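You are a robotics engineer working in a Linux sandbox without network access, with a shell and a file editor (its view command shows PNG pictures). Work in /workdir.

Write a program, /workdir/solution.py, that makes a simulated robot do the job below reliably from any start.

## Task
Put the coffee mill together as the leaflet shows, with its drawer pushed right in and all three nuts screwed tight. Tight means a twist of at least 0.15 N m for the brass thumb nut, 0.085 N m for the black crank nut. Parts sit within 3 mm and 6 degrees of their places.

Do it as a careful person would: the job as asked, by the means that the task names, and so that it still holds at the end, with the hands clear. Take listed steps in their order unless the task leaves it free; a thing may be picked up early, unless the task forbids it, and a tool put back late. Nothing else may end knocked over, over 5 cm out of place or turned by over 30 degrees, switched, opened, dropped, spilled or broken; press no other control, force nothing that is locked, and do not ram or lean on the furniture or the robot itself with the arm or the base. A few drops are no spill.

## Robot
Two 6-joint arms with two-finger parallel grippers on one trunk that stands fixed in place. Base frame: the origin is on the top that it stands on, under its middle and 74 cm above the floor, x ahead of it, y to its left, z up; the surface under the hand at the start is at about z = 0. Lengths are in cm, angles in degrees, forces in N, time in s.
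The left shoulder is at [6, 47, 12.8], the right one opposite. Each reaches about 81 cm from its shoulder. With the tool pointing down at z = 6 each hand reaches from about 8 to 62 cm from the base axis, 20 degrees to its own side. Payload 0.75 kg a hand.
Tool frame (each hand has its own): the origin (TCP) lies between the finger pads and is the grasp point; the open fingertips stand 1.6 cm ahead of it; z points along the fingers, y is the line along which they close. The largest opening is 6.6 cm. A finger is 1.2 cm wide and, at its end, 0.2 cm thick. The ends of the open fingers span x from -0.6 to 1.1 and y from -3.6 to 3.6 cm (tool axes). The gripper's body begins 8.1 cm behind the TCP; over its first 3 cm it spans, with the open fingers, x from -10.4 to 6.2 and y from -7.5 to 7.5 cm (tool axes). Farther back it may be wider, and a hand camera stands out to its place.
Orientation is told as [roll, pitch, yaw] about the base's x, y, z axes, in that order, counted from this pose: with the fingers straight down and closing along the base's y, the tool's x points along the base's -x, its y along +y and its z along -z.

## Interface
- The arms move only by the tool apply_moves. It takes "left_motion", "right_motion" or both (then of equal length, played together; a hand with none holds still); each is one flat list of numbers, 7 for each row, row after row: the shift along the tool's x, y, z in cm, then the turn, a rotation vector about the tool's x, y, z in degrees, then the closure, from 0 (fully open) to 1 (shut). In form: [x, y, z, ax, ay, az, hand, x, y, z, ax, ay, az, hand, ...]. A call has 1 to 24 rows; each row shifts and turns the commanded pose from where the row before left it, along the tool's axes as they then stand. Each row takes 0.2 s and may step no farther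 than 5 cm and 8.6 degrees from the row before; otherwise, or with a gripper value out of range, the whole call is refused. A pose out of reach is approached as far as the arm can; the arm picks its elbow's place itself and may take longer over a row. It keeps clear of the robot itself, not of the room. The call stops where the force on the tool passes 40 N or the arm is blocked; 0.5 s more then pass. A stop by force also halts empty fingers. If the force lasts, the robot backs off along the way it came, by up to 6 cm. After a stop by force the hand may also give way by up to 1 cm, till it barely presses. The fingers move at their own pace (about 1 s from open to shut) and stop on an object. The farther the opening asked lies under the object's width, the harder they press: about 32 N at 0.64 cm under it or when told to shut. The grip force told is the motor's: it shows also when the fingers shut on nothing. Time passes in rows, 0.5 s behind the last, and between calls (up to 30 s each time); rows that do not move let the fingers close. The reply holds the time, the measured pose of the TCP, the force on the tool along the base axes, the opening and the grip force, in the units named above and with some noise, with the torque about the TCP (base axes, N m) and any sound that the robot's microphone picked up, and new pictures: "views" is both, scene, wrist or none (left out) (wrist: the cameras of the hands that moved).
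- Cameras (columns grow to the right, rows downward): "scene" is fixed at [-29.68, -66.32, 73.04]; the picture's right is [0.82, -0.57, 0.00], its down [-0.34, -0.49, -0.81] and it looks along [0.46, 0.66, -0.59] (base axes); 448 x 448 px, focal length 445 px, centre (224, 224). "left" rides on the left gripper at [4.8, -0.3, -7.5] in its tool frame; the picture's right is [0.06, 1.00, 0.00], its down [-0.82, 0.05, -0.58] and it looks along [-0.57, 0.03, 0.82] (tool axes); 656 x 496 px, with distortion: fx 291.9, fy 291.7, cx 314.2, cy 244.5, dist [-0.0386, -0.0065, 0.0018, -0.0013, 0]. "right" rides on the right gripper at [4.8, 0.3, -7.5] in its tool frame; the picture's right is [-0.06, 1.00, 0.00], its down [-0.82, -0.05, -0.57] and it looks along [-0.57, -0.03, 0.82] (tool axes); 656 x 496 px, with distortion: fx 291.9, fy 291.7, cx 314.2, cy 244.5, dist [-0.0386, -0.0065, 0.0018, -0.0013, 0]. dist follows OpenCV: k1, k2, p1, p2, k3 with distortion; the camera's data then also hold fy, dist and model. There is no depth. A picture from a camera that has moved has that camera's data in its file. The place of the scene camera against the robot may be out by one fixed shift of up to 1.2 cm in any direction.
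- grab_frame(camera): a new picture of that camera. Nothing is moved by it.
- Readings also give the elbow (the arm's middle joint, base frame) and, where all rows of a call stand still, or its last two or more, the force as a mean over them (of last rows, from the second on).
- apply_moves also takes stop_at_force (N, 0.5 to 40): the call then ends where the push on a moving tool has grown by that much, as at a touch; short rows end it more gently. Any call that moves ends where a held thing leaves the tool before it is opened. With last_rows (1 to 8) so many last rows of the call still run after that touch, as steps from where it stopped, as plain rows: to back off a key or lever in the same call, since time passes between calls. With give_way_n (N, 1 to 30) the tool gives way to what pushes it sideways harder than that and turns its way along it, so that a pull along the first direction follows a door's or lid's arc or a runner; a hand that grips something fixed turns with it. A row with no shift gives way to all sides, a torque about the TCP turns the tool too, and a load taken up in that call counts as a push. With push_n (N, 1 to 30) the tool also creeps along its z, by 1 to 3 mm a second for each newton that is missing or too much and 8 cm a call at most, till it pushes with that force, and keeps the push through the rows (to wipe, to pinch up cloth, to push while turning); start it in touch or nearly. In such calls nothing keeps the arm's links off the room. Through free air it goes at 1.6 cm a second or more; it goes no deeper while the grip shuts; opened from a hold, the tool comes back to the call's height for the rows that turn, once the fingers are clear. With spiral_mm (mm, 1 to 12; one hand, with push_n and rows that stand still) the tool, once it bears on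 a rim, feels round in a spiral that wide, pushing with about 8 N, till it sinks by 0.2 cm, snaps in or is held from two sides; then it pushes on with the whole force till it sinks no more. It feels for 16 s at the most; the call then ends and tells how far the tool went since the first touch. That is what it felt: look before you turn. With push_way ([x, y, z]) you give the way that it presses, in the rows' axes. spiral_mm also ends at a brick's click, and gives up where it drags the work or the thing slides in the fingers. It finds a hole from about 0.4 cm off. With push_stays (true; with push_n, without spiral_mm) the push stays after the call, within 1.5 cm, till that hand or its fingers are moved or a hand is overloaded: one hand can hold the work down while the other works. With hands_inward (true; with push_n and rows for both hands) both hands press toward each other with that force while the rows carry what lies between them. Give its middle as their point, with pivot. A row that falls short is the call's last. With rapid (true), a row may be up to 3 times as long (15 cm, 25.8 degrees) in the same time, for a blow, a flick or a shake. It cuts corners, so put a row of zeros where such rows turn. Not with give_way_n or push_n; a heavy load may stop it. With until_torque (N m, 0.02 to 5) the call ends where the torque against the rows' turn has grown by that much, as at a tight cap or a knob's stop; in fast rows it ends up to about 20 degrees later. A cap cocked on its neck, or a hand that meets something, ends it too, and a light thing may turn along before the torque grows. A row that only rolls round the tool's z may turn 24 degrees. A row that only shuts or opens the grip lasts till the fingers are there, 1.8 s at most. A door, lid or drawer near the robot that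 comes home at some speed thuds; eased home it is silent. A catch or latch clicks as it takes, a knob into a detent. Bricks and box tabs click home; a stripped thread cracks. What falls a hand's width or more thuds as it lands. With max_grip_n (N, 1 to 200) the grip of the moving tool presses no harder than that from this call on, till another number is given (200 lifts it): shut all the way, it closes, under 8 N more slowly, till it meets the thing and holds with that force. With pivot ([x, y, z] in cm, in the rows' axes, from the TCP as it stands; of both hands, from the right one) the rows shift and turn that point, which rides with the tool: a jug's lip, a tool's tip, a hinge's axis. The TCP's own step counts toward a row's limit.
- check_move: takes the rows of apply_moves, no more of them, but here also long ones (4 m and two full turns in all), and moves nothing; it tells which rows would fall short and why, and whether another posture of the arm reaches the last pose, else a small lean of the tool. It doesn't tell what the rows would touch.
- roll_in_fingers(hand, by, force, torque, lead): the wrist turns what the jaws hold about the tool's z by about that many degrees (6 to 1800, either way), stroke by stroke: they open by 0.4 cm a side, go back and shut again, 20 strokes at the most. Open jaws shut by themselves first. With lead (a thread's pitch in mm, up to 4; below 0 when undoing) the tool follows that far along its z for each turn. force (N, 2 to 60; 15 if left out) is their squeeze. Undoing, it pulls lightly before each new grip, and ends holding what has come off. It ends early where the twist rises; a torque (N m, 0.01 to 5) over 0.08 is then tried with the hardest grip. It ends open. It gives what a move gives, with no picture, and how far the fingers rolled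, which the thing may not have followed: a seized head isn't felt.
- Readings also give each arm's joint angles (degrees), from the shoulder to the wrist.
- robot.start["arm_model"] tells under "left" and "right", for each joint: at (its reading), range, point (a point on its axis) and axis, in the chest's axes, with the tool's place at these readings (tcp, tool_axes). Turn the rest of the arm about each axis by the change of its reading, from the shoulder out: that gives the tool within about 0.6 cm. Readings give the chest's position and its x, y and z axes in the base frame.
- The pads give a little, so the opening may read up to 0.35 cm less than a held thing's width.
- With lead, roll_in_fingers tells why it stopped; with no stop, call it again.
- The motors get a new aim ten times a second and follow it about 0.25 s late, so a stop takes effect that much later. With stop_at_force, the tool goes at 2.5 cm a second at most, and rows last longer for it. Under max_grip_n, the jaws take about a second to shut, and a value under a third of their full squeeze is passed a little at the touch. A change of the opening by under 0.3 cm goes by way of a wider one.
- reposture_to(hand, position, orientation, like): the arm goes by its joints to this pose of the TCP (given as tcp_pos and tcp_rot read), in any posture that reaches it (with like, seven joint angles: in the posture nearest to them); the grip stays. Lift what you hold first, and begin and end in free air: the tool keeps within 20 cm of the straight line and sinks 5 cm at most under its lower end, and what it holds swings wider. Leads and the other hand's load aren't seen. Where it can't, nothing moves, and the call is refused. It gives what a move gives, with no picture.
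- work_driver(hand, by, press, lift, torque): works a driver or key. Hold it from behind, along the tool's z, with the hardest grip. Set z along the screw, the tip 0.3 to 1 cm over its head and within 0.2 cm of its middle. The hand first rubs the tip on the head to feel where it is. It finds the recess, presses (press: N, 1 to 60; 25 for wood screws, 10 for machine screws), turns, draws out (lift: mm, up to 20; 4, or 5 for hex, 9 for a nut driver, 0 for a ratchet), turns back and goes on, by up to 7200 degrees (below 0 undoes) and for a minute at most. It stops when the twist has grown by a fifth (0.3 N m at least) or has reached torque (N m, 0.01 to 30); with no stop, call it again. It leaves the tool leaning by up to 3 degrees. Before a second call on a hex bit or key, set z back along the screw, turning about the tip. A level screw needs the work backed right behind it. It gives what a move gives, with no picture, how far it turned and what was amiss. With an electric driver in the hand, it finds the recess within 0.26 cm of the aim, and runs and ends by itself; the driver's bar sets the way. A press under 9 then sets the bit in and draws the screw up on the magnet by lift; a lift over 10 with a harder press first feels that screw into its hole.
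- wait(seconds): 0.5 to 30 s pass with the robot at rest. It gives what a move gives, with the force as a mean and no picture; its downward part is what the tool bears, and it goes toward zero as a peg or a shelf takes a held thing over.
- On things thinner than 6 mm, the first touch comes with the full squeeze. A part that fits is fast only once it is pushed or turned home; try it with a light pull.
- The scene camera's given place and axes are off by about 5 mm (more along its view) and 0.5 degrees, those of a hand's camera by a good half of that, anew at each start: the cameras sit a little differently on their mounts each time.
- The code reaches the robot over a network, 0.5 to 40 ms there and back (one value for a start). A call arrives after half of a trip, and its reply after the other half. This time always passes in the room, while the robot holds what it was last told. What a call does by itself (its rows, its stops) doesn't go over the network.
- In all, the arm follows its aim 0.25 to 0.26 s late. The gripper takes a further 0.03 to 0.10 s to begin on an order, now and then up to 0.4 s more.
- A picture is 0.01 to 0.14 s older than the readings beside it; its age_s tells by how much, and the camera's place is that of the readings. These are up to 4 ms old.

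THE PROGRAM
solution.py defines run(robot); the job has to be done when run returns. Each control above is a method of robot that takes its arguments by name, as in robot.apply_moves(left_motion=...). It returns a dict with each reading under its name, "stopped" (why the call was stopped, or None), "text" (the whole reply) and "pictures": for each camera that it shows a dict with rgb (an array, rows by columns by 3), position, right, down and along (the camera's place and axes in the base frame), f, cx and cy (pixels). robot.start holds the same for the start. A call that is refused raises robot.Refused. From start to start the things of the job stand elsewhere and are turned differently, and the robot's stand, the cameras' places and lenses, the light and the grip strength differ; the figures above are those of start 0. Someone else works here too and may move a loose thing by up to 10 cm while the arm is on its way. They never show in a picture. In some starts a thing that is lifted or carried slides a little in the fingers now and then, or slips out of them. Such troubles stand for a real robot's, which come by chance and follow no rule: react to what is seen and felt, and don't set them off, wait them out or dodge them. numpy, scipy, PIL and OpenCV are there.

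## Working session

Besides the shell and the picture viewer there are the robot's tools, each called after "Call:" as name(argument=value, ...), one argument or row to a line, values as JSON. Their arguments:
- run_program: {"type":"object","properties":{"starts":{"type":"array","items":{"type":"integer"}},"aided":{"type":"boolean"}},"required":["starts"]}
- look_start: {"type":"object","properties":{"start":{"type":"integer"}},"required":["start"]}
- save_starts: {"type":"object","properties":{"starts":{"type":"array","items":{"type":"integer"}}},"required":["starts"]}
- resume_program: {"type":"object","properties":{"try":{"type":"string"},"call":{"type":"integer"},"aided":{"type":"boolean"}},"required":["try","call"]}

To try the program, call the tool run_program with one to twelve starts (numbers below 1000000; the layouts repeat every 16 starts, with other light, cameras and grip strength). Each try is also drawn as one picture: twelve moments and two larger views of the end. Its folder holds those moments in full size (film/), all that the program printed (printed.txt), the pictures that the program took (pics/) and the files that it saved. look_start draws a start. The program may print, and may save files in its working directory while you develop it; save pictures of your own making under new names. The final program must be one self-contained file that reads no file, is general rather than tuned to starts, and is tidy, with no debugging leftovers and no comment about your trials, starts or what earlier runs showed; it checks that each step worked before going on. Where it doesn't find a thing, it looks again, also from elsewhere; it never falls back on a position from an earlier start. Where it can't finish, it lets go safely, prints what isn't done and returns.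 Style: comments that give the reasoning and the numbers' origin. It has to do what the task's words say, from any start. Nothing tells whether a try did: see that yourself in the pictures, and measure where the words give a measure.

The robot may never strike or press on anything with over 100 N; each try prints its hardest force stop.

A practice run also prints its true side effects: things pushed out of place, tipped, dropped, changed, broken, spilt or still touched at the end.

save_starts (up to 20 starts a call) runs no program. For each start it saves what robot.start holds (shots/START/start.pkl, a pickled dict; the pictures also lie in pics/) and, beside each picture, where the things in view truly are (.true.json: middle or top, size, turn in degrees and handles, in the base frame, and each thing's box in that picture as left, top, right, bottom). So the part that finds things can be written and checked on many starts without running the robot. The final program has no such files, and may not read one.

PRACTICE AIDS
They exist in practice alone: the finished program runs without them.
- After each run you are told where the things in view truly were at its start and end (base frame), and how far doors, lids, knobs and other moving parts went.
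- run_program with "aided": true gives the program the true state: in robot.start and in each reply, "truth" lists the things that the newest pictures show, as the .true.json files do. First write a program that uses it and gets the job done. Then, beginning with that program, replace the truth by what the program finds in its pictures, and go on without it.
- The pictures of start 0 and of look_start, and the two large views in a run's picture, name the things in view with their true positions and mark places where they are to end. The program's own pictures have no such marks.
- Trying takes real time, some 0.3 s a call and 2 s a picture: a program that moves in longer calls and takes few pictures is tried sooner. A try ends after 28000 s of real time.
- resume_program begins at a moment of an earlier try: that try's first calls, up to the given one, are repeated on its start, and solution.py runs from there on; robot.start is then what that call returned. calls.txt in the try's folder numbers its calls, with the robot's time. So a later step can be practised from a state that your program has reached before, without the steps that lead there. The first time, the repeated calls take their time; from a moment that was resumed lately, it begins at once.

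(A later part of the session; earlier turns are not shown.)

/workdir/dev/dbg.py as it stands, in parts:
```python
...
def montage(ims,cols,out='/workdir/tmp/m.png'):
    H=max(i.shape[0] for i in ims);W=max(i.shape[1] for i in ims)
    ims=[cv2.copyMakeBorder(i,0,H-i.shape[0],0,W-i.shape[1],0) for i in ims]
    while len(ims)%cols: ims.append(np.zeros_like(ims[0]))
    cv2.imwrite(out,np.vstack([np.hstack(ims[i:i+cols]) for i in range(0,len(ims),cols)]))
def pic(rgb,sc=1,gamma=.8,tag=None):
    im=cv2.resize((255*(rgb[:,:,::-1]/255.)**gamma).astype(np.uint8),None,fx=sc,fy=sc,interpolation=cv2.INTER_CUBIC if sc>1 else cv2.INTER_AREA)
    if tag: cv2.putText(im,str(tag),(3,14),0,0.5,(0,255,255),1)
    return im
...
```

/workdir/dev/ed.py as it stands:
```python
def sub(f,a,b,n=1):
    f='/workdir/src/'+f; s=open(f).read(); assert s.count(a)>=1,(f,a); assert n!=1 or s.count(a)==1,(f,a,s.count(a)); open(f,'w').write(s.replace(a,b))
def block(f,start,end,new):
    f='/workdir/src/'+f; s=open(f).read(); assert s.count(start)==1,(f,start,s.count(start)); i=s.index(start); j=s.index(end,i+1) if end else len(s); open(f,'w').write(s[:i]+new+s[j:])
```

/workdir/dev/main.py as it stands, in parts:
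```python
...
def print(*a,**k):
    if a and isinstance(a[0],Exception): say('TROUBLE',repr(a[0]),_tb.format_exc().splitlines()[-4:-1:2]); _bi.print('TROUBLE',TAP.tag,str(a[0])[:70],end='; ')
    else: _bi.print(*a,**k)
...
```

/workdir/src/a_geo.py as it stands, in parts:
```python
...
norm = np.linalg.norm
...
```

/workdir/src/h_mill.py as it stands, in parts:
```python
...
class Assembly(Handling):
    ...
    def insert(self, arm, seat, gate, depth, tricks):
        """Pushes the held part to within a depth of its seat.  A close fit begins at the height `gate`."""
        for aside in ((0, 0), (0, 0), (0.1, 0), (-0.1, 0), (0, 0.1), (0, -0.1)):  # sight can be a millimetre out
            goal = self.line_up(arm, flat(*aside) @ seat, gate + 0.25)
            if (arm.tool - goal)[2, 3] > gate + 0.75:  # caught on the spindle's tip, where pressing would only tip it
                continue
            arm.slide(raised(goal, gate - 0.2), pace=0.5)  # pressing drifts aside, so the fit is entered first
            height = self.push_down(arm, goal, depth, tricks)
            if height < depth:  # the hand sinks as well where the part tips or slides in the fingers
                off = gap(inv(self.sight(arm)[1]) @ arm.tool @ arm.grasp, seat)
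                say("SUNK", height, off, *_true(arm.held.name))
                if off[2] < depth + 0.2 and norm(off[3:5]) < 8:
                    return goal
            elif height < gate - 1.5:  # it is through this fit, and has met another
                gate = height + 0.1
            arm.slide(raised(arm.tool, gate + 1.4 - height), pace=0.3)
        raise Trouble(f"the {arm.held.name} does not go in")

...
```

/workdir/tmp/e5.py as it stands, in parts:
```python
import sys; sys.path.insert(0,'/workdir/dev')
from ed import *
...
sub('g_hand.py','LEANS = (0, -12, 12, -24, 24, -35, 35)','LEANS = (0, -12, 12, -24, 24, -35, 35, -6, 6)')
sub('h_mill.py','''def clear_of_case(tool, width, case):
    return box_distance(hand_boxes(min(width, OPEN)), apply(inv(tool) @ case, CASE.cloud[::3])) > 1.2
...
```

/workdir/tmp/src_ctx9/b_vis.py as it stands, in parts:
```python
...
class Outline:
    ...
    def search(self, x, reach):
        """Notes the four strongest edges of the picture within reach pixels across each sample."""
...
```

View /workdir/runs/029_start42/film.png

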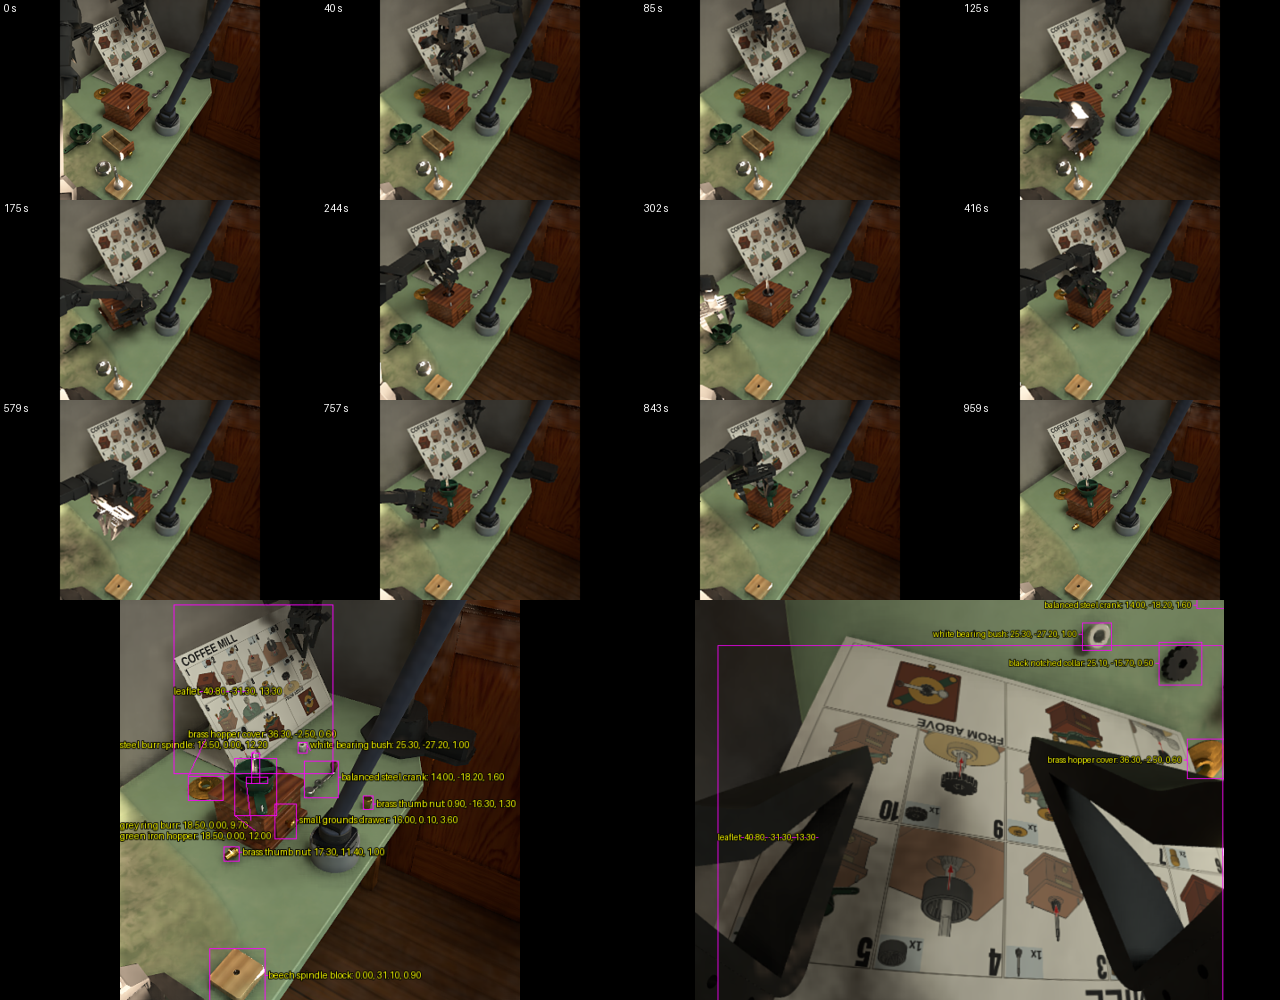

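```bash
cd /workdir; awk '$2>355 && $2<420' runs/029_start42/calls.txt | awk '{printf "%s:%s:%s ", $1,$2,substr($4,1,2)}'; echo; ls runs/029_start42/pics | grep png | tr '\n' ' ' | cut -c1-2500
```

```text
330:355.5:ap 331:355.5:gr 332:356.7:ap 333:357.6:ap 334:358.6:ap 335:358.6:gr 336:359.7:ap 337:360.7:ap 338:361.6:ap 339:362.5:ap 340:363.7:ap 341:365.0:ap 342:365.0:gr 343:365.9:ch 344:366.2:ch 345:366.4:ch 346:366.6:ch 347:366.8:ch 348:372.1:ap 349:375.3:ap 350:375.3:gr 351:376.7:ap 352:377.6:ap 353:378.6:ap 354:379.5:ap 355:380.5:ap 356:381.4:ap 357:382.4:ap 358:383.1:ap 359:384.1:ap 360:392.9:ap 361:392.9:gr 362:394.1:ap 363:395.4:ap 364:395.5:ch 365:395.6:ch 366:401.0:ap 367:402.5:ap 368:402.7:ch 369:406.8:ap 370:409.2:ap 371:409.2:gr 372:411.4:ap 373:412.4:ap 374:413.3:ap 375:414.4:ap 376:415.3:ap 377:416.2:ap 378:417.2:ap 379:418.1:ap 
000_left.png 000_right.png 000_scene.png 008_left.png 011_left.png 015_left.png 018_left.png 022_left.png 025_left.png 029_left.png 032_left.png 035_left.png 044_right.png 048_right.png 051_right.png 055_right.png 059_right.png 062_right.png 066_right.png 069_right.png 072_right.png 084_left.png 095_left.png 097_left.png 099_left.png 101_left.png 104_left.png 106_left.png 109_left.png 115_left.png 120_left.png 129_left.png 133_left.png 135_left.png 150_left.png 158_left.png 166_left.png 191_left.png 196_left.png 206_left.png 208_left.png 212_left.png 216_left.png 220_left.png 230_left.png 235_left.png 241_left.png 248_left.png 253_left.png 260_left.png 264_left.png 273_left.png 277_left.png 292_left.png 303_left.png 307_left.png 315_left.png 319_left.png 326_left.png 332_left.png 344_left.png 351_left.png 355_left.png 366_right.png 370_right.png 377_right.png 386_right.png 397_right.png 408_left.png 422_left.png 440_right.png 443_right.png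 446_right.png 449_right.png 452_right.png 455_right.png 458_right.png 462_right.png 467_left.png 470_left.png 473_left.png 476_left.png 479_left.png 482_left.png 488_right.png 491_right.png 494_right.png 497_right.png 500_right.png 503_right.png 509_left.png 512_left.png 515_left.png 518_left.png 521_left.png 524_left.png 531_right.png 535_right.png 538_right.png 541_right.png 544_right.png 547_right.png 550_right.png 553_right.png 558_left.png 561_left.png 564_left.png 568_left.png 571_left.png 574_left.png 579_right.png 582_right.png 585_right.png 588_right.png 591_right.png 594_right.png 600_left.png 603_left.png 606_left.png 609_left.png 612_left.png 615_left.png 620_left.png 624_left.png 627_left.png 634_left.png 638_left.png 641_left.png 646_left.png 650_left.png 653_left.png 658_left.png 661_left.png 665_left.png 671_left.png 675_left.png 679_left.png 682_left.png 687_left.png 694_left.png 697_left.png 703_left.png 706_left.png 709_left.png 715_left.png 719_left.png 722_left.png 727_left.png 730_left.png 733_left.png 739_left.png 743_left.png 748_left.png 751_left.png 756_left.png 759_left.png 762_left.png 767_left.png 774_left.png 778_left.png 783_left.png 787_left.png 790_left.png 796_left.png 800_left.png 804_left.png 807_left.png 812_left.png 815_left.png 818_left.png 824_left.png 828_left.png 832_left.png 835_left.png 840_left.png 843_left.png 846_left.png 851_left.png 858_left.png 861_left.png 867_left.png 870_left.png 873_left.png 878_left.png 882_left.png 885_left.png 890_left.png 893_left.png 896_left.png
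```

```bash
cd /workdir/dev; cat > pp.py <<'E'
"""pp.py run name... : the program's own pictures of a try, side by side"""
import sys; sys.path.insert(0,'/workdir/dev')
from dbg import *
run=sys.argv[1].replace('s','_start'); ims=[]
for n in sys.argv[2:]:
    f=glob.glob(f'/workdir/runs/{run}/pics/{int(n):03d}_*.png')[0] if (glob:=__import__('glob')) else 0
    ims.append(pic(cv2.imread(f)[...,::-1],.66,.7,f.split('/')[-1]))
montage(ims,3)
E
python pp.py 029s42 344 351 355 366 370 377 386 397 408
```

```text
(no output)
```

View /workdir/tmp/m.png

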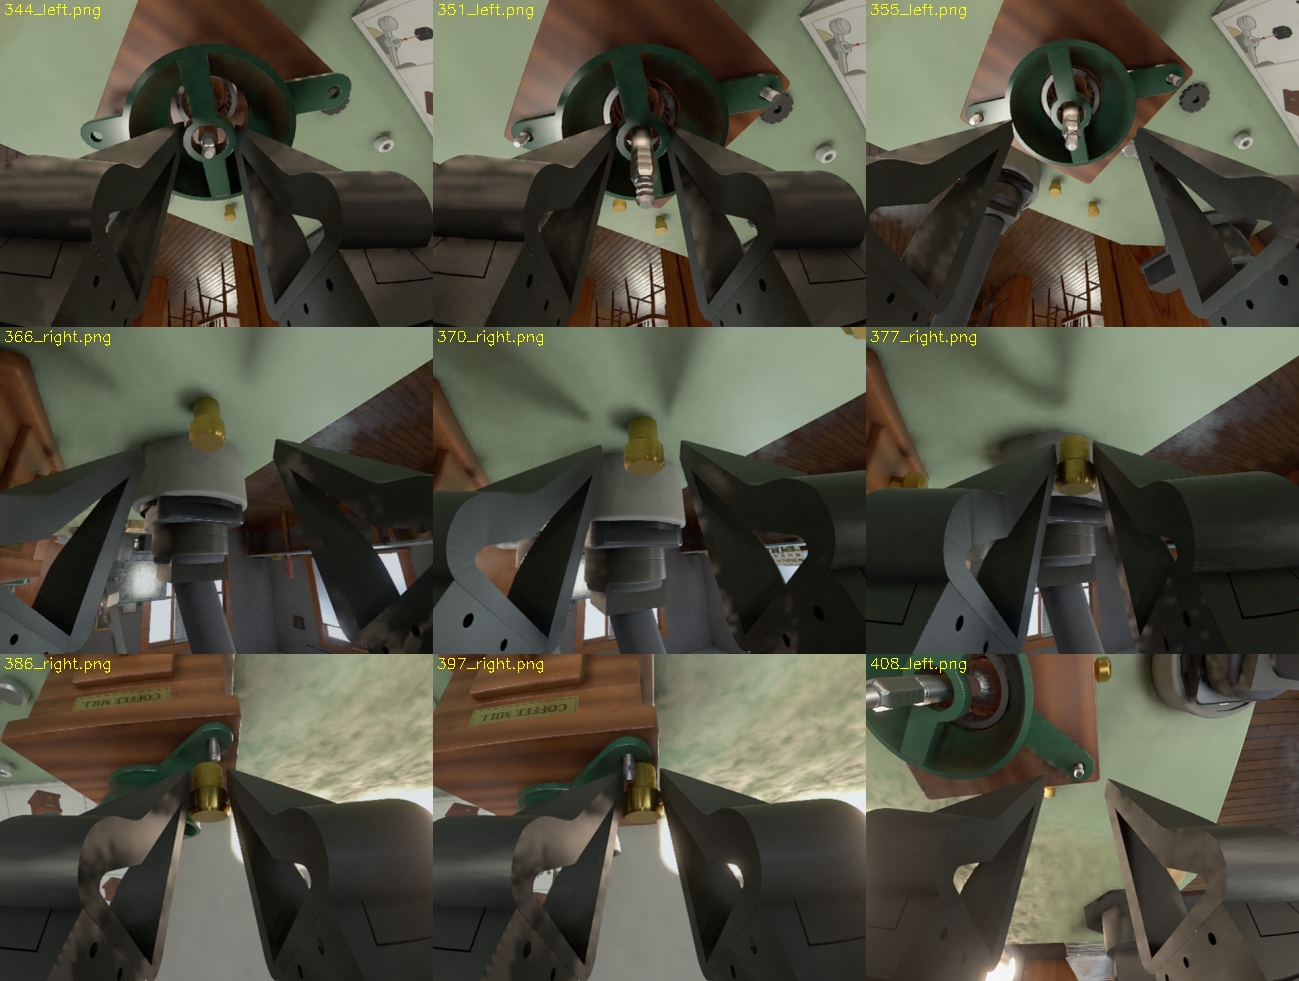

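```bash
cd /workdir; python - <<'E'
import re,glob,numpy as np,collections
S=collections.defaultdict(list)
for f in sorted(glob.glob('runs/02[456]_*/trace.txt')):
    pend=[]
    for l in open(f):
        m=re.search(r'SUNK (\S+) \[(.*?)\]',l)
        if m: pend.append((float(m[1]),np.array(m[2].split(),float)))
        m=re.search(r'DONE (.*) cpu',l)
        if m and pend: S[m[1].replace('first ','').replace('second ','')].append(pend[-1][1]); pend=[]
for k,v in S.items():
    v=np.array(v); print(k,len(v),'lateral',np.sort(np.hypot(v[:,0],v[:,1]))[[len(v)//2,-3,-2,-1]].round(2),'z',np.sort(v[:,2])[[0,len(v)//2,-1]],'tilt',np.sort(np.hypot(v[:,3],v[:,4]))[-3:].round(1))
E
grep -l 'left the' runs/*/trace.txt | while read f; do echo $f; grep 'TROUBLE.*has left the\|STOP the held' $f | cut -c1-110; grep -A0 'seek ' $f | cut -c1-150; done; ls runs | wc -l; grep -l 'DONE crank nut' runs/*/trace.txt | wc -l
```

```text
spindle 23 lateral [0.12 0.22 0.24 0.28] z [-0.31 -0.13 -0.  ] tilt [0.6 1.1 1.3]
ring burr 23 lateral [0.08 0.11 0.12 0.13] z [0.31 0.46 0.74] tilt [0.9 1.1 6.4]
hopper 17 lateral [0.07 0.1  0.11 0.15] z [0.04 0.08 0.14] tilt [0.6 0.6 0.7]
thumb nut 25 lateral [0.1  0.18 0.19 0.21] z [0.72 0.83 0.88] tilt [1.2 1.2 6.9]
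bush 12 lateral [0.06 0.09 0.11 0.22] z [-0.07 -0.03 -0.  ] tilt [1.1 1.4 1.5]
cover 12 lateral [0.08 0.11 0.15 0.18] z [0.04 0.11 0.16] tilt [0.6 0.6 1.1]
collar 12 lateral [0.08 0.13 0.2  0.3 ] z [-0.28 -0.22 -0.14] tilt [1.6 1.7 2.9]
crank 12 lateral [0.07 0.09 0.1  0.11] z [-0.11 -0.05  0.17] tilt [1.8 2.2 6.7]
crank nut 11 lateral [0.13 0.24 0.46 0.65] z [0.42 0.68 0.95] tilt [3.6 5.2 6.1]
runs/018_start1/trace.txt
runs/020_start7/trace.txt
[147 168] seek drawer -> None (3.65 17.46 -0.13 y-46.1 t0.0) TRUE [6.7, 14.5] y-137 t0 z0.0
runs/021_start0/trace.txt
[278 286] seek ring burr -> None (12.76 27.98 0.10 y0.4 t0.0) TRUE [12.1, 28.0] y-89 t0 z0.0
runs/021_start7/trace.txt
[124 145] seek drawer -> None (-1.74 6.48 -0.07 y-8.2 t0.0) TRUE [2.5, 6.4] y169 t90 z-0.5
--
[236 269] seek ring burr -> None (23.18 17.91 0.13 y1.1 t0.0) TRUE [23.5, 17.7] y-90 t0 z0.0
--
[267 303] seek ring burr -> None (23.66 14.20 0.12 y1.6 t0.0) TRUE [24.0, 14.0] y-93 t0 z0.0
runs/022_start6/trace.txt
[105 129] TROUBLE Trouble('the drawer has left the fingers') ['    ~~~~~~~~~~~~~~~^^^^^', '    raise Trouble(f
[115 142] seek drawer -> None (5.13 19.40 -0.19 y-28.4 t0.0) TRUE [9.0, 17.5] y-118 t0 z0.0
runs/022_start8/trace.txt
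runs/026_start20/trace.txt
[606 340] TROUBLE Trouble('the hopper has left the fingers') ['    ~~~~~~~~~~~~~~~^^^^^', '    raise Trouble(f
[616 350] seek hopper -> None (33.68 23.79 -0.02 y88.6 t0.0) TRUE [34.0, 23.6] y-92 t0 z0.0
runs/026_start23/trace.txt
84
19
```

```bash
cd /workdir; for r in 018_start1 022_start8 026_start23 021_start7 021_start0 020_start7 022_start6 026_start20; do echo "== $r"; grep -n 'left the' runs/$r/trace.txt | grep -v '^[0-9]*:  ' | cut -c1-150 | head -4; n=$(grep -n 'left the' runs/$r/trace.txt | head -1 | cut -d: -f1); head -$n runs/$r/trace.txt | grep 'check_load\|reach_for' | tail -2 | sed 's/  */ /g' | cut -c1-190; done
```

```text
== 018_start1
29:[127 163] STOP stopped in row 4 (left hand): the held thing left the tool; the commanded pose is now the measured one
49:<run_path>.Trouble: the ring burr has left the fingers
[102 133] check_load -> fit 0.65/356 [ 0.01 0. -0.02 0.08 -0.2 0.48] w0.95 grasp [ 1.76 -0.01 7.19] TRUE [18.3, 2.2] y114 t1 z8.8
[117 153] reach_for -> left (-0.00 -0.32 3.09 y90.0 t24.0)
== 022_start8
240:[549 682] STOP stopped in row 2 (left hand): the held thing left the tool; the commanded pose is now the measured one
241:[549 682]   TWIST -34.663 0.021 TRUE [12.1, 4.1] y-84 t0 z10.5 TRUE [17.6, -1.5] y-31 t0 z6.3 TRUE [13.2, -23.8] y-117 t0 z0.0 ['stopped in row 2 
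[445 514] check_load -> fit 0.76/158 [ 0.01 -0. -0. 0.1 0.24 0.03] w1.92 grasp [-0.07 -0.02 2.49] TRUE [13.1, 5.1] y-70 t2 z12.2
[447 516] check_load -> fit 0.75/157 [-0.01 0. 0. -0.12 -0.24 -0.06] w1.92 grasp [-0.08 -0.01 2.49] TRUE [12.2, 4.9] y-69 t1 z13.1
== 026_start23
188:[684 632] STOP stopped in row 1 (left hand): the held thing left the tool; the commanded pose is now the measured one
[628 510] check_load -> fit 0.79/155 [-0. -0. -0.02 0.05 0.18 0.08] w1.93 grasp [ 0.02 -0.01 2.56] TRUE [13.2, 4.9] y-118 t2 z11.8
[637 519] check_load -> fit 0.76/155 [ 0.01 0. -0.02 0.12 -0.71 0.09] w1.93 grasp [ 0.02 -0.02 2.54] TRUE [13.0, 4.9] y-118 t0 z11.1
== 021_start7
18:[109 127] STOP stopped in row 11 (left hand): the held thing left the tool; the commanded pose is now the measured one
19:[109 127] TROUBLE Trouble('stopped in row 11 (left hand): the held thing left the tool; the commanded pose is now the measured one') ['    ~~~~~~~~
62:[221 252] STOP stopped in row 9 (left hand): the held thing left the tool; the commanded pose is now the measured one
63:[221 252] TROUBLE Trouble('stopped in row 9 (left hand): the held thing left the tool; the commanded pose is now the measured one') ['    ~~~~~~~~~
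[92 113] reach_for -> left (1.93 0.00 3.92 y0.0 t15.0)
[105 124] check_load -> fit 0.79/718 [-0.02 0. -0.04 0.25 -0.01 0.04] w5.54 grasp [ 2.82 -0.01 3.33] TRUE [8.5, 13.5] y-104 t0 z2.4
== 021_start0
88:[264 271] STOP stopped in row 1 (left hand): the held thing left the tool; the commanded pose is now the measured one
[249 257] reach_for -> left (0.09 -0.34 2.68 y-75.0 t0.0)
[263 269] check_load -> fit 0.33/464 [ 0.44 -0.04 0.64 1.62 -10.41 3.16] w4.68 grasp [ 0.59 -0.08 3.29] TRUE [12.1, 28.0] y-89 t0 z0.0
== 020_start7
21:[132 151] STOP stopped in row 10 (left hand): the held thing left the tool; the commanded pose is now the measured one
22:[132 151] TROUBLE Trouble('stopped in row 10 (left hand): the held thing left the tool; the commanded pose is now the measured one') ['    ~~~~~~~~
[113 136] reach_for -> left (3.15 0.00 3.88 y0.0 t0.0)
[127 148] check_load -> fit 0.80/814 [ 0.04 -0. 0.07 0.03 0.4 0.09] w5.54 grasp [3.3 0.02 3.94] TRUE [8.5, 13.5] y-105 t0 z2.5
== 022_start6
17:[104 129] STOP stopped in row 4 (left hand): the held thing left the tool; the commanded pose is now the measured one
18:[105 129] TROUBLE Trouble('the drawer has left the fingers') ['    ~~~~~~~~~~~~~~~^^^^^', '    raise Trouble(f"the {thing.name} has left the finger
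[91 116] reach_for -> left (1.93 0.00 3.92 y0.0 t15.0)
== 026_start20
120:[605 339] STOP stopped in row 10 (left hand): the held thing left the tool; the commanded pose is now the measured one
121:[605 339] TROUBLE Trouble('stopped in row 10 (left hand): the held thing left the tool; the commanded pose is now the measured one') ['    ~~~~~~~
122:[606 340] TROUBLE Trouble('the hopper has left the fingers') ['    ~~~~~~~~~~~~~~~^^^^^', '    raise Trouble(f"the {thing.name} has left the finge
[587 325] reach_for -> left (0.09 -0.34 4.58 y-75.0 t0.0)
[600 336] check_load -> fit 0.75/868 [-0.03 0.01 0.01 0.37 -0.28 -0.12] w2.66 grasp [0.31 0. 4.48] TRUE [32.2, 24.3] y-91 t0 z2.3
```

```bash
cd /workdir; cat > tmp/e6.py <<'E'
import sys; sys.path.insert(0,'/workdir/dev')
from ed import *
sub('h_mill.py','''            if height < depth:  # the hand sinks as well where the part tips or slides in the fingers
''','''            if height < depth:  # the hand also sinks where the part tips or slides in the fingers, or goes beside a stud
''')
sub('h_mill.py','''                if off[2] < depth + 0.2 and norm(off[3:5]) < 8:
''','''                if off[2] < depth + 0.2 and norm(off[3:5]) < 8 and norm(off[:2]) < 0.8:
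''')
sub('h_mill.py','''            elif height < gate - 1.5:  # it is''','''            elif height < gate - 1.5:  # it is''')
E
python tmp/e6.py; sh dev/mk.sh '{"cap":2800}'
```

```text
built
```

Call:
run_program(
  starts=[42,43,36,45,34,39,41,35],
  aided=true,
)

```text
start 42: the program ran to its end; ended at 520 s after 417 calls; force stops 0; side effects: none; picture: runs/030_start42/film.png
truly, at the start (base frame, cm): small grounds drawer middle [9.8, 18.4, 2.4], turned -101.0 degrees; steel burr spindle middle [0.0, 31.0, 6.6], turned -92.0 degrees; grey ring burr middle [8.6, 28.4, 1.1], turned -94.0 degrees; green iron hopper middle [24.8, 21.9, 2.0], turned -98.0 degrees; white bearing bush middle [25.3, -27.2, 1.0], turned -113.0 degrees; brass hopper cover middle [36.3, -2.5, 0.6], turned -111.0 degrees; black notched collar middle [25.1, -15.7, 0.5], turned -101.0 degrees; balanced steel crank middle [14.0, -18.2, 1.6], turned -95.0 degrees; brass thumb nut middle [0.9, -16.3, 1.3], turned -61.0 degrees; leaflet middle [40.8, -31.3, 13.3], turned -93.0 degrees; cherry mill case middle [18.5, 2.0, 5.9], turned -90.0 degrees
truly, at the end (base frame, cm): small grounds drawer middle [16.0, 0.0, 3.6], turned -91.0 degrees; steel burr spindle middle [18.5, -0.1, 12.2], turned -152.0 degrees; grey ring burr middle [18.5, -0.1, 9.7], turned -108.0 degrees; green iron hopper middle [18.4, -0.1, 12.0], turned 134.0 degrees; white bearing bush middle [25.3, -27.2, 1.0], turned -113.0 degrees; brass hopper cover middle [36.3, -2.5, 0.6], turned -111.0 degrees; black notched collar middle [25.1, -15.7, 0.5], turned -101.0 degrees; balanced steel crank middle [14.0, -18.2, 1.6], turned -95.0 degrees; brass thumb nut middle [2.3, -6.5,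 1.3], turned -10.0 degrees; brass thumb nut middle [0.9, -16.3, 1.3], turned -61.0 degrees; leaflet middle [40.8, -31.3, 13.3], turned -93.0 degrees; beech spindle block middle [0.0, 31.0, 0.9], turned -92.0 degrees
TROUBLE first thumb nut the thumb nut could not be picked up; TROUBLE first thumb nut the thumb nut could not be picked up; TROUBLE first thumb nut the thumb nut could not be picked up; TROUBLE first thumb nut the thumb nut could not be picked up; TROUBLE first thumb nut the thumb nut could not be picked up; TROUBLE first thumb nut the thumb nut could not be picked up; Not done: first thumb nut, second thumb nut, bush, cover, collar, crank, crank nut, hands clear
t 520

start 43: the program ran to its end; ended at 866 s after 809 calls; force stops 0; side effects: none; picture: runs/030_start43/film.png
truly, at the start (base frame, cm): small grounds drawer middle [13.0, 17.1, 2.4], turned -65.0 degrees; steel burr spindle middle [5.0, 30.6, 6.6], turned -95.0 degrees; grey ring burr middle [24.6, 31.8, 1.1], turned -61.0 degrees; green iron hopper middle [34.5, 16.1, 2.0], turned -87.0 degrees; white bearing bush middle [3.1, -26.4, 1.0], turned -53.0 degrees; brass hopper cover middle [21.6, -16.6, 0.6], turned -114.0 degrees; black notched collar middle [23.3, -28.1, 0.5], turned -75.0 degrees; balanced steel crank middle [10.0, -15.1, 1.6], turned -100.0 degrees; brass thumb nut middle [7.9, -5.3, 1.3], turned -96.0 degrees; brass thumb nut middle [-2.9, -17.2, 1.3], turned -65.0 degrees; black crank nut middle [7.8, -29.9, 1.0], turned -64.0 degrees; leaflet middle [40.0, -24.1, 13.3], turned -89.0 degrees
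truly, at the end (base frame, cm): small grounds drawer middle [16.2, -0.1, 3.6], turned -89.0 degrees; steel burr spindle middle [18.6, -0.1, 12.2], turned 150.0 degrees; grey ring burr middle [18.5, -0.1, 9.7], turned -106.0 degrees; green iron hopper middle [18.6, -0.1, 12.0], turned 135.0 degrees; white bearing bush middle [3.1, -26.4, 1.0], turned -53.0 degrees; brass hopper cover middle [21.6, -16.6, 0.6], turned -114.0 degrees; black notched collar middle [23.3, -28.1, 0.5], turned -75.0 degrees; balanced steel crank middle [9.7, -15.8, 1.6], turned -101.0 degrees; brass thumb nut middle [10.5, -22.3, 1.0], turned 42.0 degrees; brass thumb nut middle [-2.9, -17.2, 1.3], turned -65.0 degrees; black crank nut middle [7.8, -29.9, 1.0], turned -64.0 degrees; leaflet middle [40.0, -24.1, 13.3], turned -89.0 degrees; beech spindle block middle [5.0, 30.7, 0.9], turned -95.0 degrees
TROUBLE first thumb nut the thumb nut could not be picked up; TROUBLE first thumb nut the thumb nut could not be picked up; TROUBLE first thumb nut the thumb nut could not be picked up; TROUBLE first thumb nut the thumb nut could not be picked up; TROUBLE first thumb nut the thumb nut could not be picked up; TROUBLE first thumb nut the thumb nut could not be picked up; Not done: first thumb nut, second thumb nut, bush, cover, collar, crank, crank nut, hands clear
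t 866

start 36: the program ran to its end; ended at 1070 s after 822 calls; force stops 0; side effects: none; picture: runs/030_start36/film.png
truly, at the start (base frame, cm): small grounds drawer middle [6.3, 16.7, 2.4], turned -83.0 degrees; steel burr spindle middle [4.7, 27.3, 6.6], turned -115.0 degrees; grey ring burr middle [14.2, 27.4, 1.1], turned -72.0 degrees; green iron hopper middle [32.3, 24.0, 2.0], turned -91.0 degrees; white bearing bush middle [11.7, -28.3, 1.0], turned -101.0 degrees; brass hopper cover middle [23.2, -17.0, 0.6], turned -92.0 degrees; black notched collar middle [20.3, -29.6, 0.5], turned -109.0 degrees; balanced steel crank middle [12.1, -15.1, 1.6], turned -123.0 degrees; brass thumb nut middle [7.3, -5.5, 1.3], turned -63.0 degrees; brass thumb nut middle [-1.1, -18.9, 1.3], turned -72.0 degrees; black crank nut middle [1.1, -25.0, 1.0], turned -54.0 degrees; leaflet middle [41.3, -30.7, 13.3], turned -91.0 degrees
truly, at the end (base frame, cm): small grounds drawer middle [16.1, 0.2, 3.6], turned -89.0 degrees; green iron hopper middle [18.6, 0.1, 12.0], turned 136.0 degrees; brass hopper cover middle [18.6, 0.1, 14.6], turned -73.0 degrees; black notched collar middle [18.6, 0.2, 15.7], turned -102.0 degrees; balanced steel crank middle [18.4, -0.8, 17.7], turned -102.0 degrees; brass thumb nut middle [13.0, 5.7, 11.8], turned -144.0 degrees; brass thumb nut middle [24.3, -5.4, 11.8], turned -80.0 degrees; black crank nut middle [18.6, 0.1, 18.2], turned -87.0 degrees; leaflet middle [41.3, -30.7, 13.3], turned -91.0 degrees; beech spindle block middle [4.7, 27.4, 0.9], turned -115.0 degrees
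TROUBLE parts within reach the case has not followed the hand; The mill is put together.
t 1070

start 45: the program ran to its end; ended at 1079 s after 875 calls; force stops 0; side effects: none; picture: runs/030_start45/film.png
truly, at the start (base frame, cm): small grounds drawer middle [10.3, 17.7, 2.4], turned -86.0 degrees; steel burr spindle middle [5.6, 29.0, 6.6], turned -73.0 degrees; grey ring burr middle [16.4, 30.1, 1.1], turned -88.0 degrees; green iron hopper middle [25.7, 21.5, 2.0], turned -90.0 degrees; white bearing bush middle [13.1, -29.0, 1.0], turned -63.0 degrees; brass hopper cover middle [20.6, -12.6, 0.6], turned -78.0 degrees; black notched collar middle [20.5, -24.7, 0.5], turned -89.0 degrees; balanced steel crank middle [10.5, -14.3, 1.6], turned -83.0 degrees; brass thumb nut middle [8.1, 2.5, 1.3], turned -94.0 degrees; brass thumb nut middle [-0.4, -10.0, 1.3], turned -121.0 degrees; black crank nut middle [3.5, -27.8, 1.0], turned -62.0 degrees; leaflet middle [40.6, -24.2, 13.3], turned -94.0 degrees; cherry mill case middle [18.5, 2.0, 5.9], turned -90.0 degrees
truly, at the end (base frame, cm): small grounds drawer middle [15.5, -0.1, 3.6], turned -92.0 degrees; green iron hopper middle [17.9, -0.2, 12.0], turned 133.0 degrees; brass hopper cover middle [18.0, -0.2, 14.6], turned -18.0 degrees; black notched collar middle [18.0, -0.2, 15.7], turned -95.0 degrees; balanced steel crank middle [18.1, -1.3, 17.6], turned -87.0 degrees; brass thumb nut middle [23.4, -6.0, 11.8], turned -142.0 degrees; brass thumb nut middle [12.6, 5.6, 11.8], turned -95.0 degrees; black crank nut middle [18.0, -0.2, 18.2], turned -73.0 degrees; leaflet middle [40.6, -24.2, 13.3], turned -94.0 degrees; beech spindle block middle [5.6, 29.1,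 0.9], turned -73.0 degrees
The mill is put together.
t 1079

start 34: the program ran to its end; ended at 995 s after 784 calls; force stops 5, the hardest at 50 N; side effects: none; picture: runs/030_start34/film.png
truly, at the start (base frame, cm): small grounds drawer middle [12.5, 11.9, 2.4], turned -85.0 degrees; steel burr spindle middle [4.1, 23.8, 6.6], turned -113.0 degrees; grey ring burr middle [25.4, 14.4, 1.1], turned -57.0 degrees; green iron hopper middle [38.1, 8.9, 2.0], turned -70.0 degrees; brass hopper cover middle [23.8, -19.0, 0.6], turned -105.0 degrees; black notched collar middle [23.4, -31.6, 0.5], turned -65.0 degrees; balanced steel crank middle [9.7, -19.9, 1.6], turned -76.0 degrees; brass thumb nut middle [6.6, -5.8, 1.3], turned -68.0 degrees; brass thumb nut middle [-2.9, -23.2, 1.3], turned -85.0 degrees; black crank nut middle [4.9, -29.9, 1.0], turned -62.0 degrees; leaflet middle [41.1, -27.5, 13.3], turned -91.0 degrees; cherry mill case middle [18.5, -3.0, 5.9], turned -90.0 degrees
truly, at the end (base frame, cm): small grounds drawer middle [15.6, -0.9, 3.6], turned -90.0 degrees; steel burr spindle middle [18.0, -1.0, 12.2], turned -90.0 degrees; grey ring burr middle [18.0, -1.0, 9.7], turned -73.0 degrees; green iron hopper middle [18.0, -1.0, 12.0], turned 135.0 degrees; white bearing bush middle [18.0, -1.0, 14.2], turned -166.0 degrees; brass hopper cover middle [17.9, -0.9, 14.6], turned -89.0 degrees; black notched collar middle [23.4, -31.6, 0.5], turned -65.0 degrees; balanced steel crank middle [9.7, -19.9, 1.6], turned -76.0 degrees; brass thumb nut middle [12.4, 4.6, 11.8], turned 142.0 degrees; brass thumb nut middle [23.6, -6.6, 11.8], turned 158.0 degrees; black crank nut middle [4.9, -29.9, 1.0], turned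 -62.0 degrees; leaflet middle [41.1, -27.5, 13.3], turned -91.0 degrees; beech spindle block middle [4.1, 23.9, 0.9], turned -113.0 degrees
TROUBLE parts within reach the case has not followed the hand; TROUBLE drawer the drawer does not go in; TROUBLE collar the collar could not be picked up; TROUBLE collar stopped in row 18 (right hand): the force on the tool passed its limit; TROUBLE collar stopped in row 5 (right hand): the force on the tool passed its limit ; TROUBLE collar stopped in row 18 (right hand): the force on the tool passed its limit; TROUBLE collar stopped in row 18 (right hand): the force on the tool passed its limit; TROUBLE collar stopped in row 4 (right hand): the force on the tool passed its limit ; Not done: collar, crank, crank nut, hands clear
t 994

start 39: the program ran to its end; ended at 1119 s after 865 calls; force stops 0; side effects: none; picture: runs/030_start39/film.png
truly, at the start (base frame, cm): small grounds drawer middle [8.5, 13.4, 2.4], turned -105.0 degrees; steel burr spindle middle [-1.2, 24.5, 6.6], turned -82.0 degrees; grey ring burr middle [23.1, 17.6, 1.1], turned -91.0 degrees; green iron hopper middle [34.9, 6.2, 2.0], turned -84.0 degrees; white bearing bush middle [-0.2, -26.0, 1.0], turned -73.0 degrees; brass hopper cover middle [23.6, -18.7, 0.6], turned -89.0 degrees; black notched collar middle [19.5, -30.8, 0.5], turned -76.0 degrees; balanced steel crank middle [15.1, -20.3, 1.6], turned -100.0 degrees; brass thumb nut middle [6.5, -5.8, 1.3], turned -89.0 degrees; brass thumb nut middle [7.1, -27.2, 1.3], turned -122.0 degrees; black crank nut middle [4.6, -19.3, 1.0], turned -69.0 degrees; leaflet middle [42.1, -33.1, 13.3], turned -88.0 degrees; cherry mill case middle [18.5, -3.0, 5.9], turned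 -90.0 degrees
truly, at the end (base frame, cm): small grounds drawer middle [15.3, -0.7, 3.6], turned -92.0 degrees; green iron hopper middle [17.7, -0.8, 12.0], turned 133.0 degrees; brass hopper cover middle [17.8, -0.8, 14.6], turned -73.0 degrees; black notched collar middle [17.8, -0.7, 15.7], turned -33.0 degrees; balanced steel crank middle [17.7, -1.7, 17.7], turned -93.0 degrees; brass thumb nut middle [12.3, 5.0, 11.8], turned -36.0 degrees; brass thumb nut middle [23.2, -6.5, 11.8], turned -90.0 degrees; black crank nut middle [17.7, -0.7, 18.2], turned -80.0 degrees; leaflet middle [42.1, -33.1, 13.3], turned -88.0 degrees; beech spindle block middle [-1.1, 24.6, 0.9], turned -82.0 degrees
The mill is put together.
t 1119

start 41: the program ran to its end; ended at 1115 s after 842 calls; force stops 0; side effects: none; picture: runs/030_start41/film.png
truly, at the start (base frame, cm): small grounds drawer middle [3.2, 12.2, 2.4], turned -89.0 degrees; steel burr spindle middle [-0.6, 25.0, 6.6], turned -63.0 degrees; grey ring burr middle [9.8, 27.9, 1.1], turned -119.0 degrees; green iron hopper middle [28.3, 20.6, 2.0], turned -99.0 degrees; white bearing bush middle [13.4, -33.0, 1.0], turned -90.0 degrees; brass hopper cover middle [22.5, -22.4, 0.6], turned -104.0 degrees; black notched collar middle [20.8, -33.6, 0.5], turned -72.0 degrees; balanced steel crank middle [10.4, -23.1, 1.6], turned -115.0 degrees; brass thumb nut middle [4.5, -8.0, 1.3], turned -116.0 degrees; brass thumb nut middle [0.7, -21.2, 1.3], turned -123.0 degrees; black crank nut middle [3.3, -33.7, 1.0], turned -98.0 degrees; leaflet middle [41.3, -34.8, 13.3], turned -93.0 degrees; cherry mill case middle [18.5, -3.0, 5.9], turned -90.0 degrees
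truly, at the end (base frame, cm): small grounds drawer middle [15.6, -1.2, 3.6], turned -90.0 degrees; green iron hopper middle [18.2, -1.3, 12.0], turned 135.0 degrees; brass hopper cover middle [18.2, -1.4, 14.6], turned -91.0 degrees; black notched collar middle [18.2, -1.4, 15.7], turned -32.0 degrees; balanced steel crank middle [18.1, -2.4, 17.7], turned -92.0 degrees; brass thumb nut middle [12.5, 4.3, 11.8], turned -92.0 degrees; brass thumb nut middle [23.7, -6.9, 11.8], turned -121.0 degrees; black crank nut middle [18.2, -1.4, 18.2], turned -54.0 degrees; leaflet middle [41.3, -34.8, 13.3], turned -93.0 degrees; beech spindle block middle [-0.5, 25.0, 0.9], turned -63.0 degrees; cherry mill case middle [18.1, -1.3, 5.9], turned -90.0 degrees
The mill is put together.
t 1115

start 35: the program ran to its end; ended at 976 s after 779 calls; force stops 0; side effects: none; picture: runs/030_start35/film.png
truly, at the start (base frame, cm): small grounds drawer middle [2.5, 19.9, 2.4], turned -91.0 degrees; steel burr spindle middle [3.5, 32.4, 6.6], turned -118.0 degrees; grey ring burr middle [13.7, 27.5, 1.1], turned -81.0 degrees; green iron hopper middle [27.1, 21.5, 2.0], turned -69.0 degrees; white bearing bush middle [14.3, -26.9, 1.0], turned -66.0 degrees; brass hopper cover middle [20.3, -15.2, 0.6], turned -97.0 degrees; black notched collar middle [20.4, -27.1, 0.5], turned -70.0 degrees; balanced steel crank middle [8.2, -14.9, 1.6], turned -86.0 degrees; brass thumb nut middle [0.3, -16.4, 1.3], turned -70.0 degrees; black crank nut middle [14.5, -31.7, 1.0], turned -100.0 degrees; leaflet middle [40.4, -25.0, 13.3], turned -87.0 degrees; beech spindle block middle [3.5, 32.4, 0.9], turned -118.0 degrees
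truly, at the end (base frame, cm): small grounds drawer middle [15.7, 0.5, 3.6], turned -92.0 degrees; green iron hopper middle [18.1, 0.3, 12.0], turned 133.0 degrees; brass hopper cover middle [18.1, 0.4, 14.6], turned -69.0 degrees; black notched collar middle [18.2, 0.4, 15.7], turned -104.0 degrees; balanced steel crank middle [18.0, -0.6, 17.7], turned -104.0 degrees; brass thumb nut middle [12.8, 6.2, 11.8], turned -56.0 degrees; brass thumb nut middle [23.6, -5.4, 11.8], turned -60.0 degrees; black crank nut middle [18.2, 0.4, 18.2], turned 143.0 degrees; leaflet middle [40.4, -25.0, 13.3], turned -87.0 degrees; beech spindle block middle [3.5, 32.4, 0.9], turned -117.0 degrees
The mill is put together.
t 976
```

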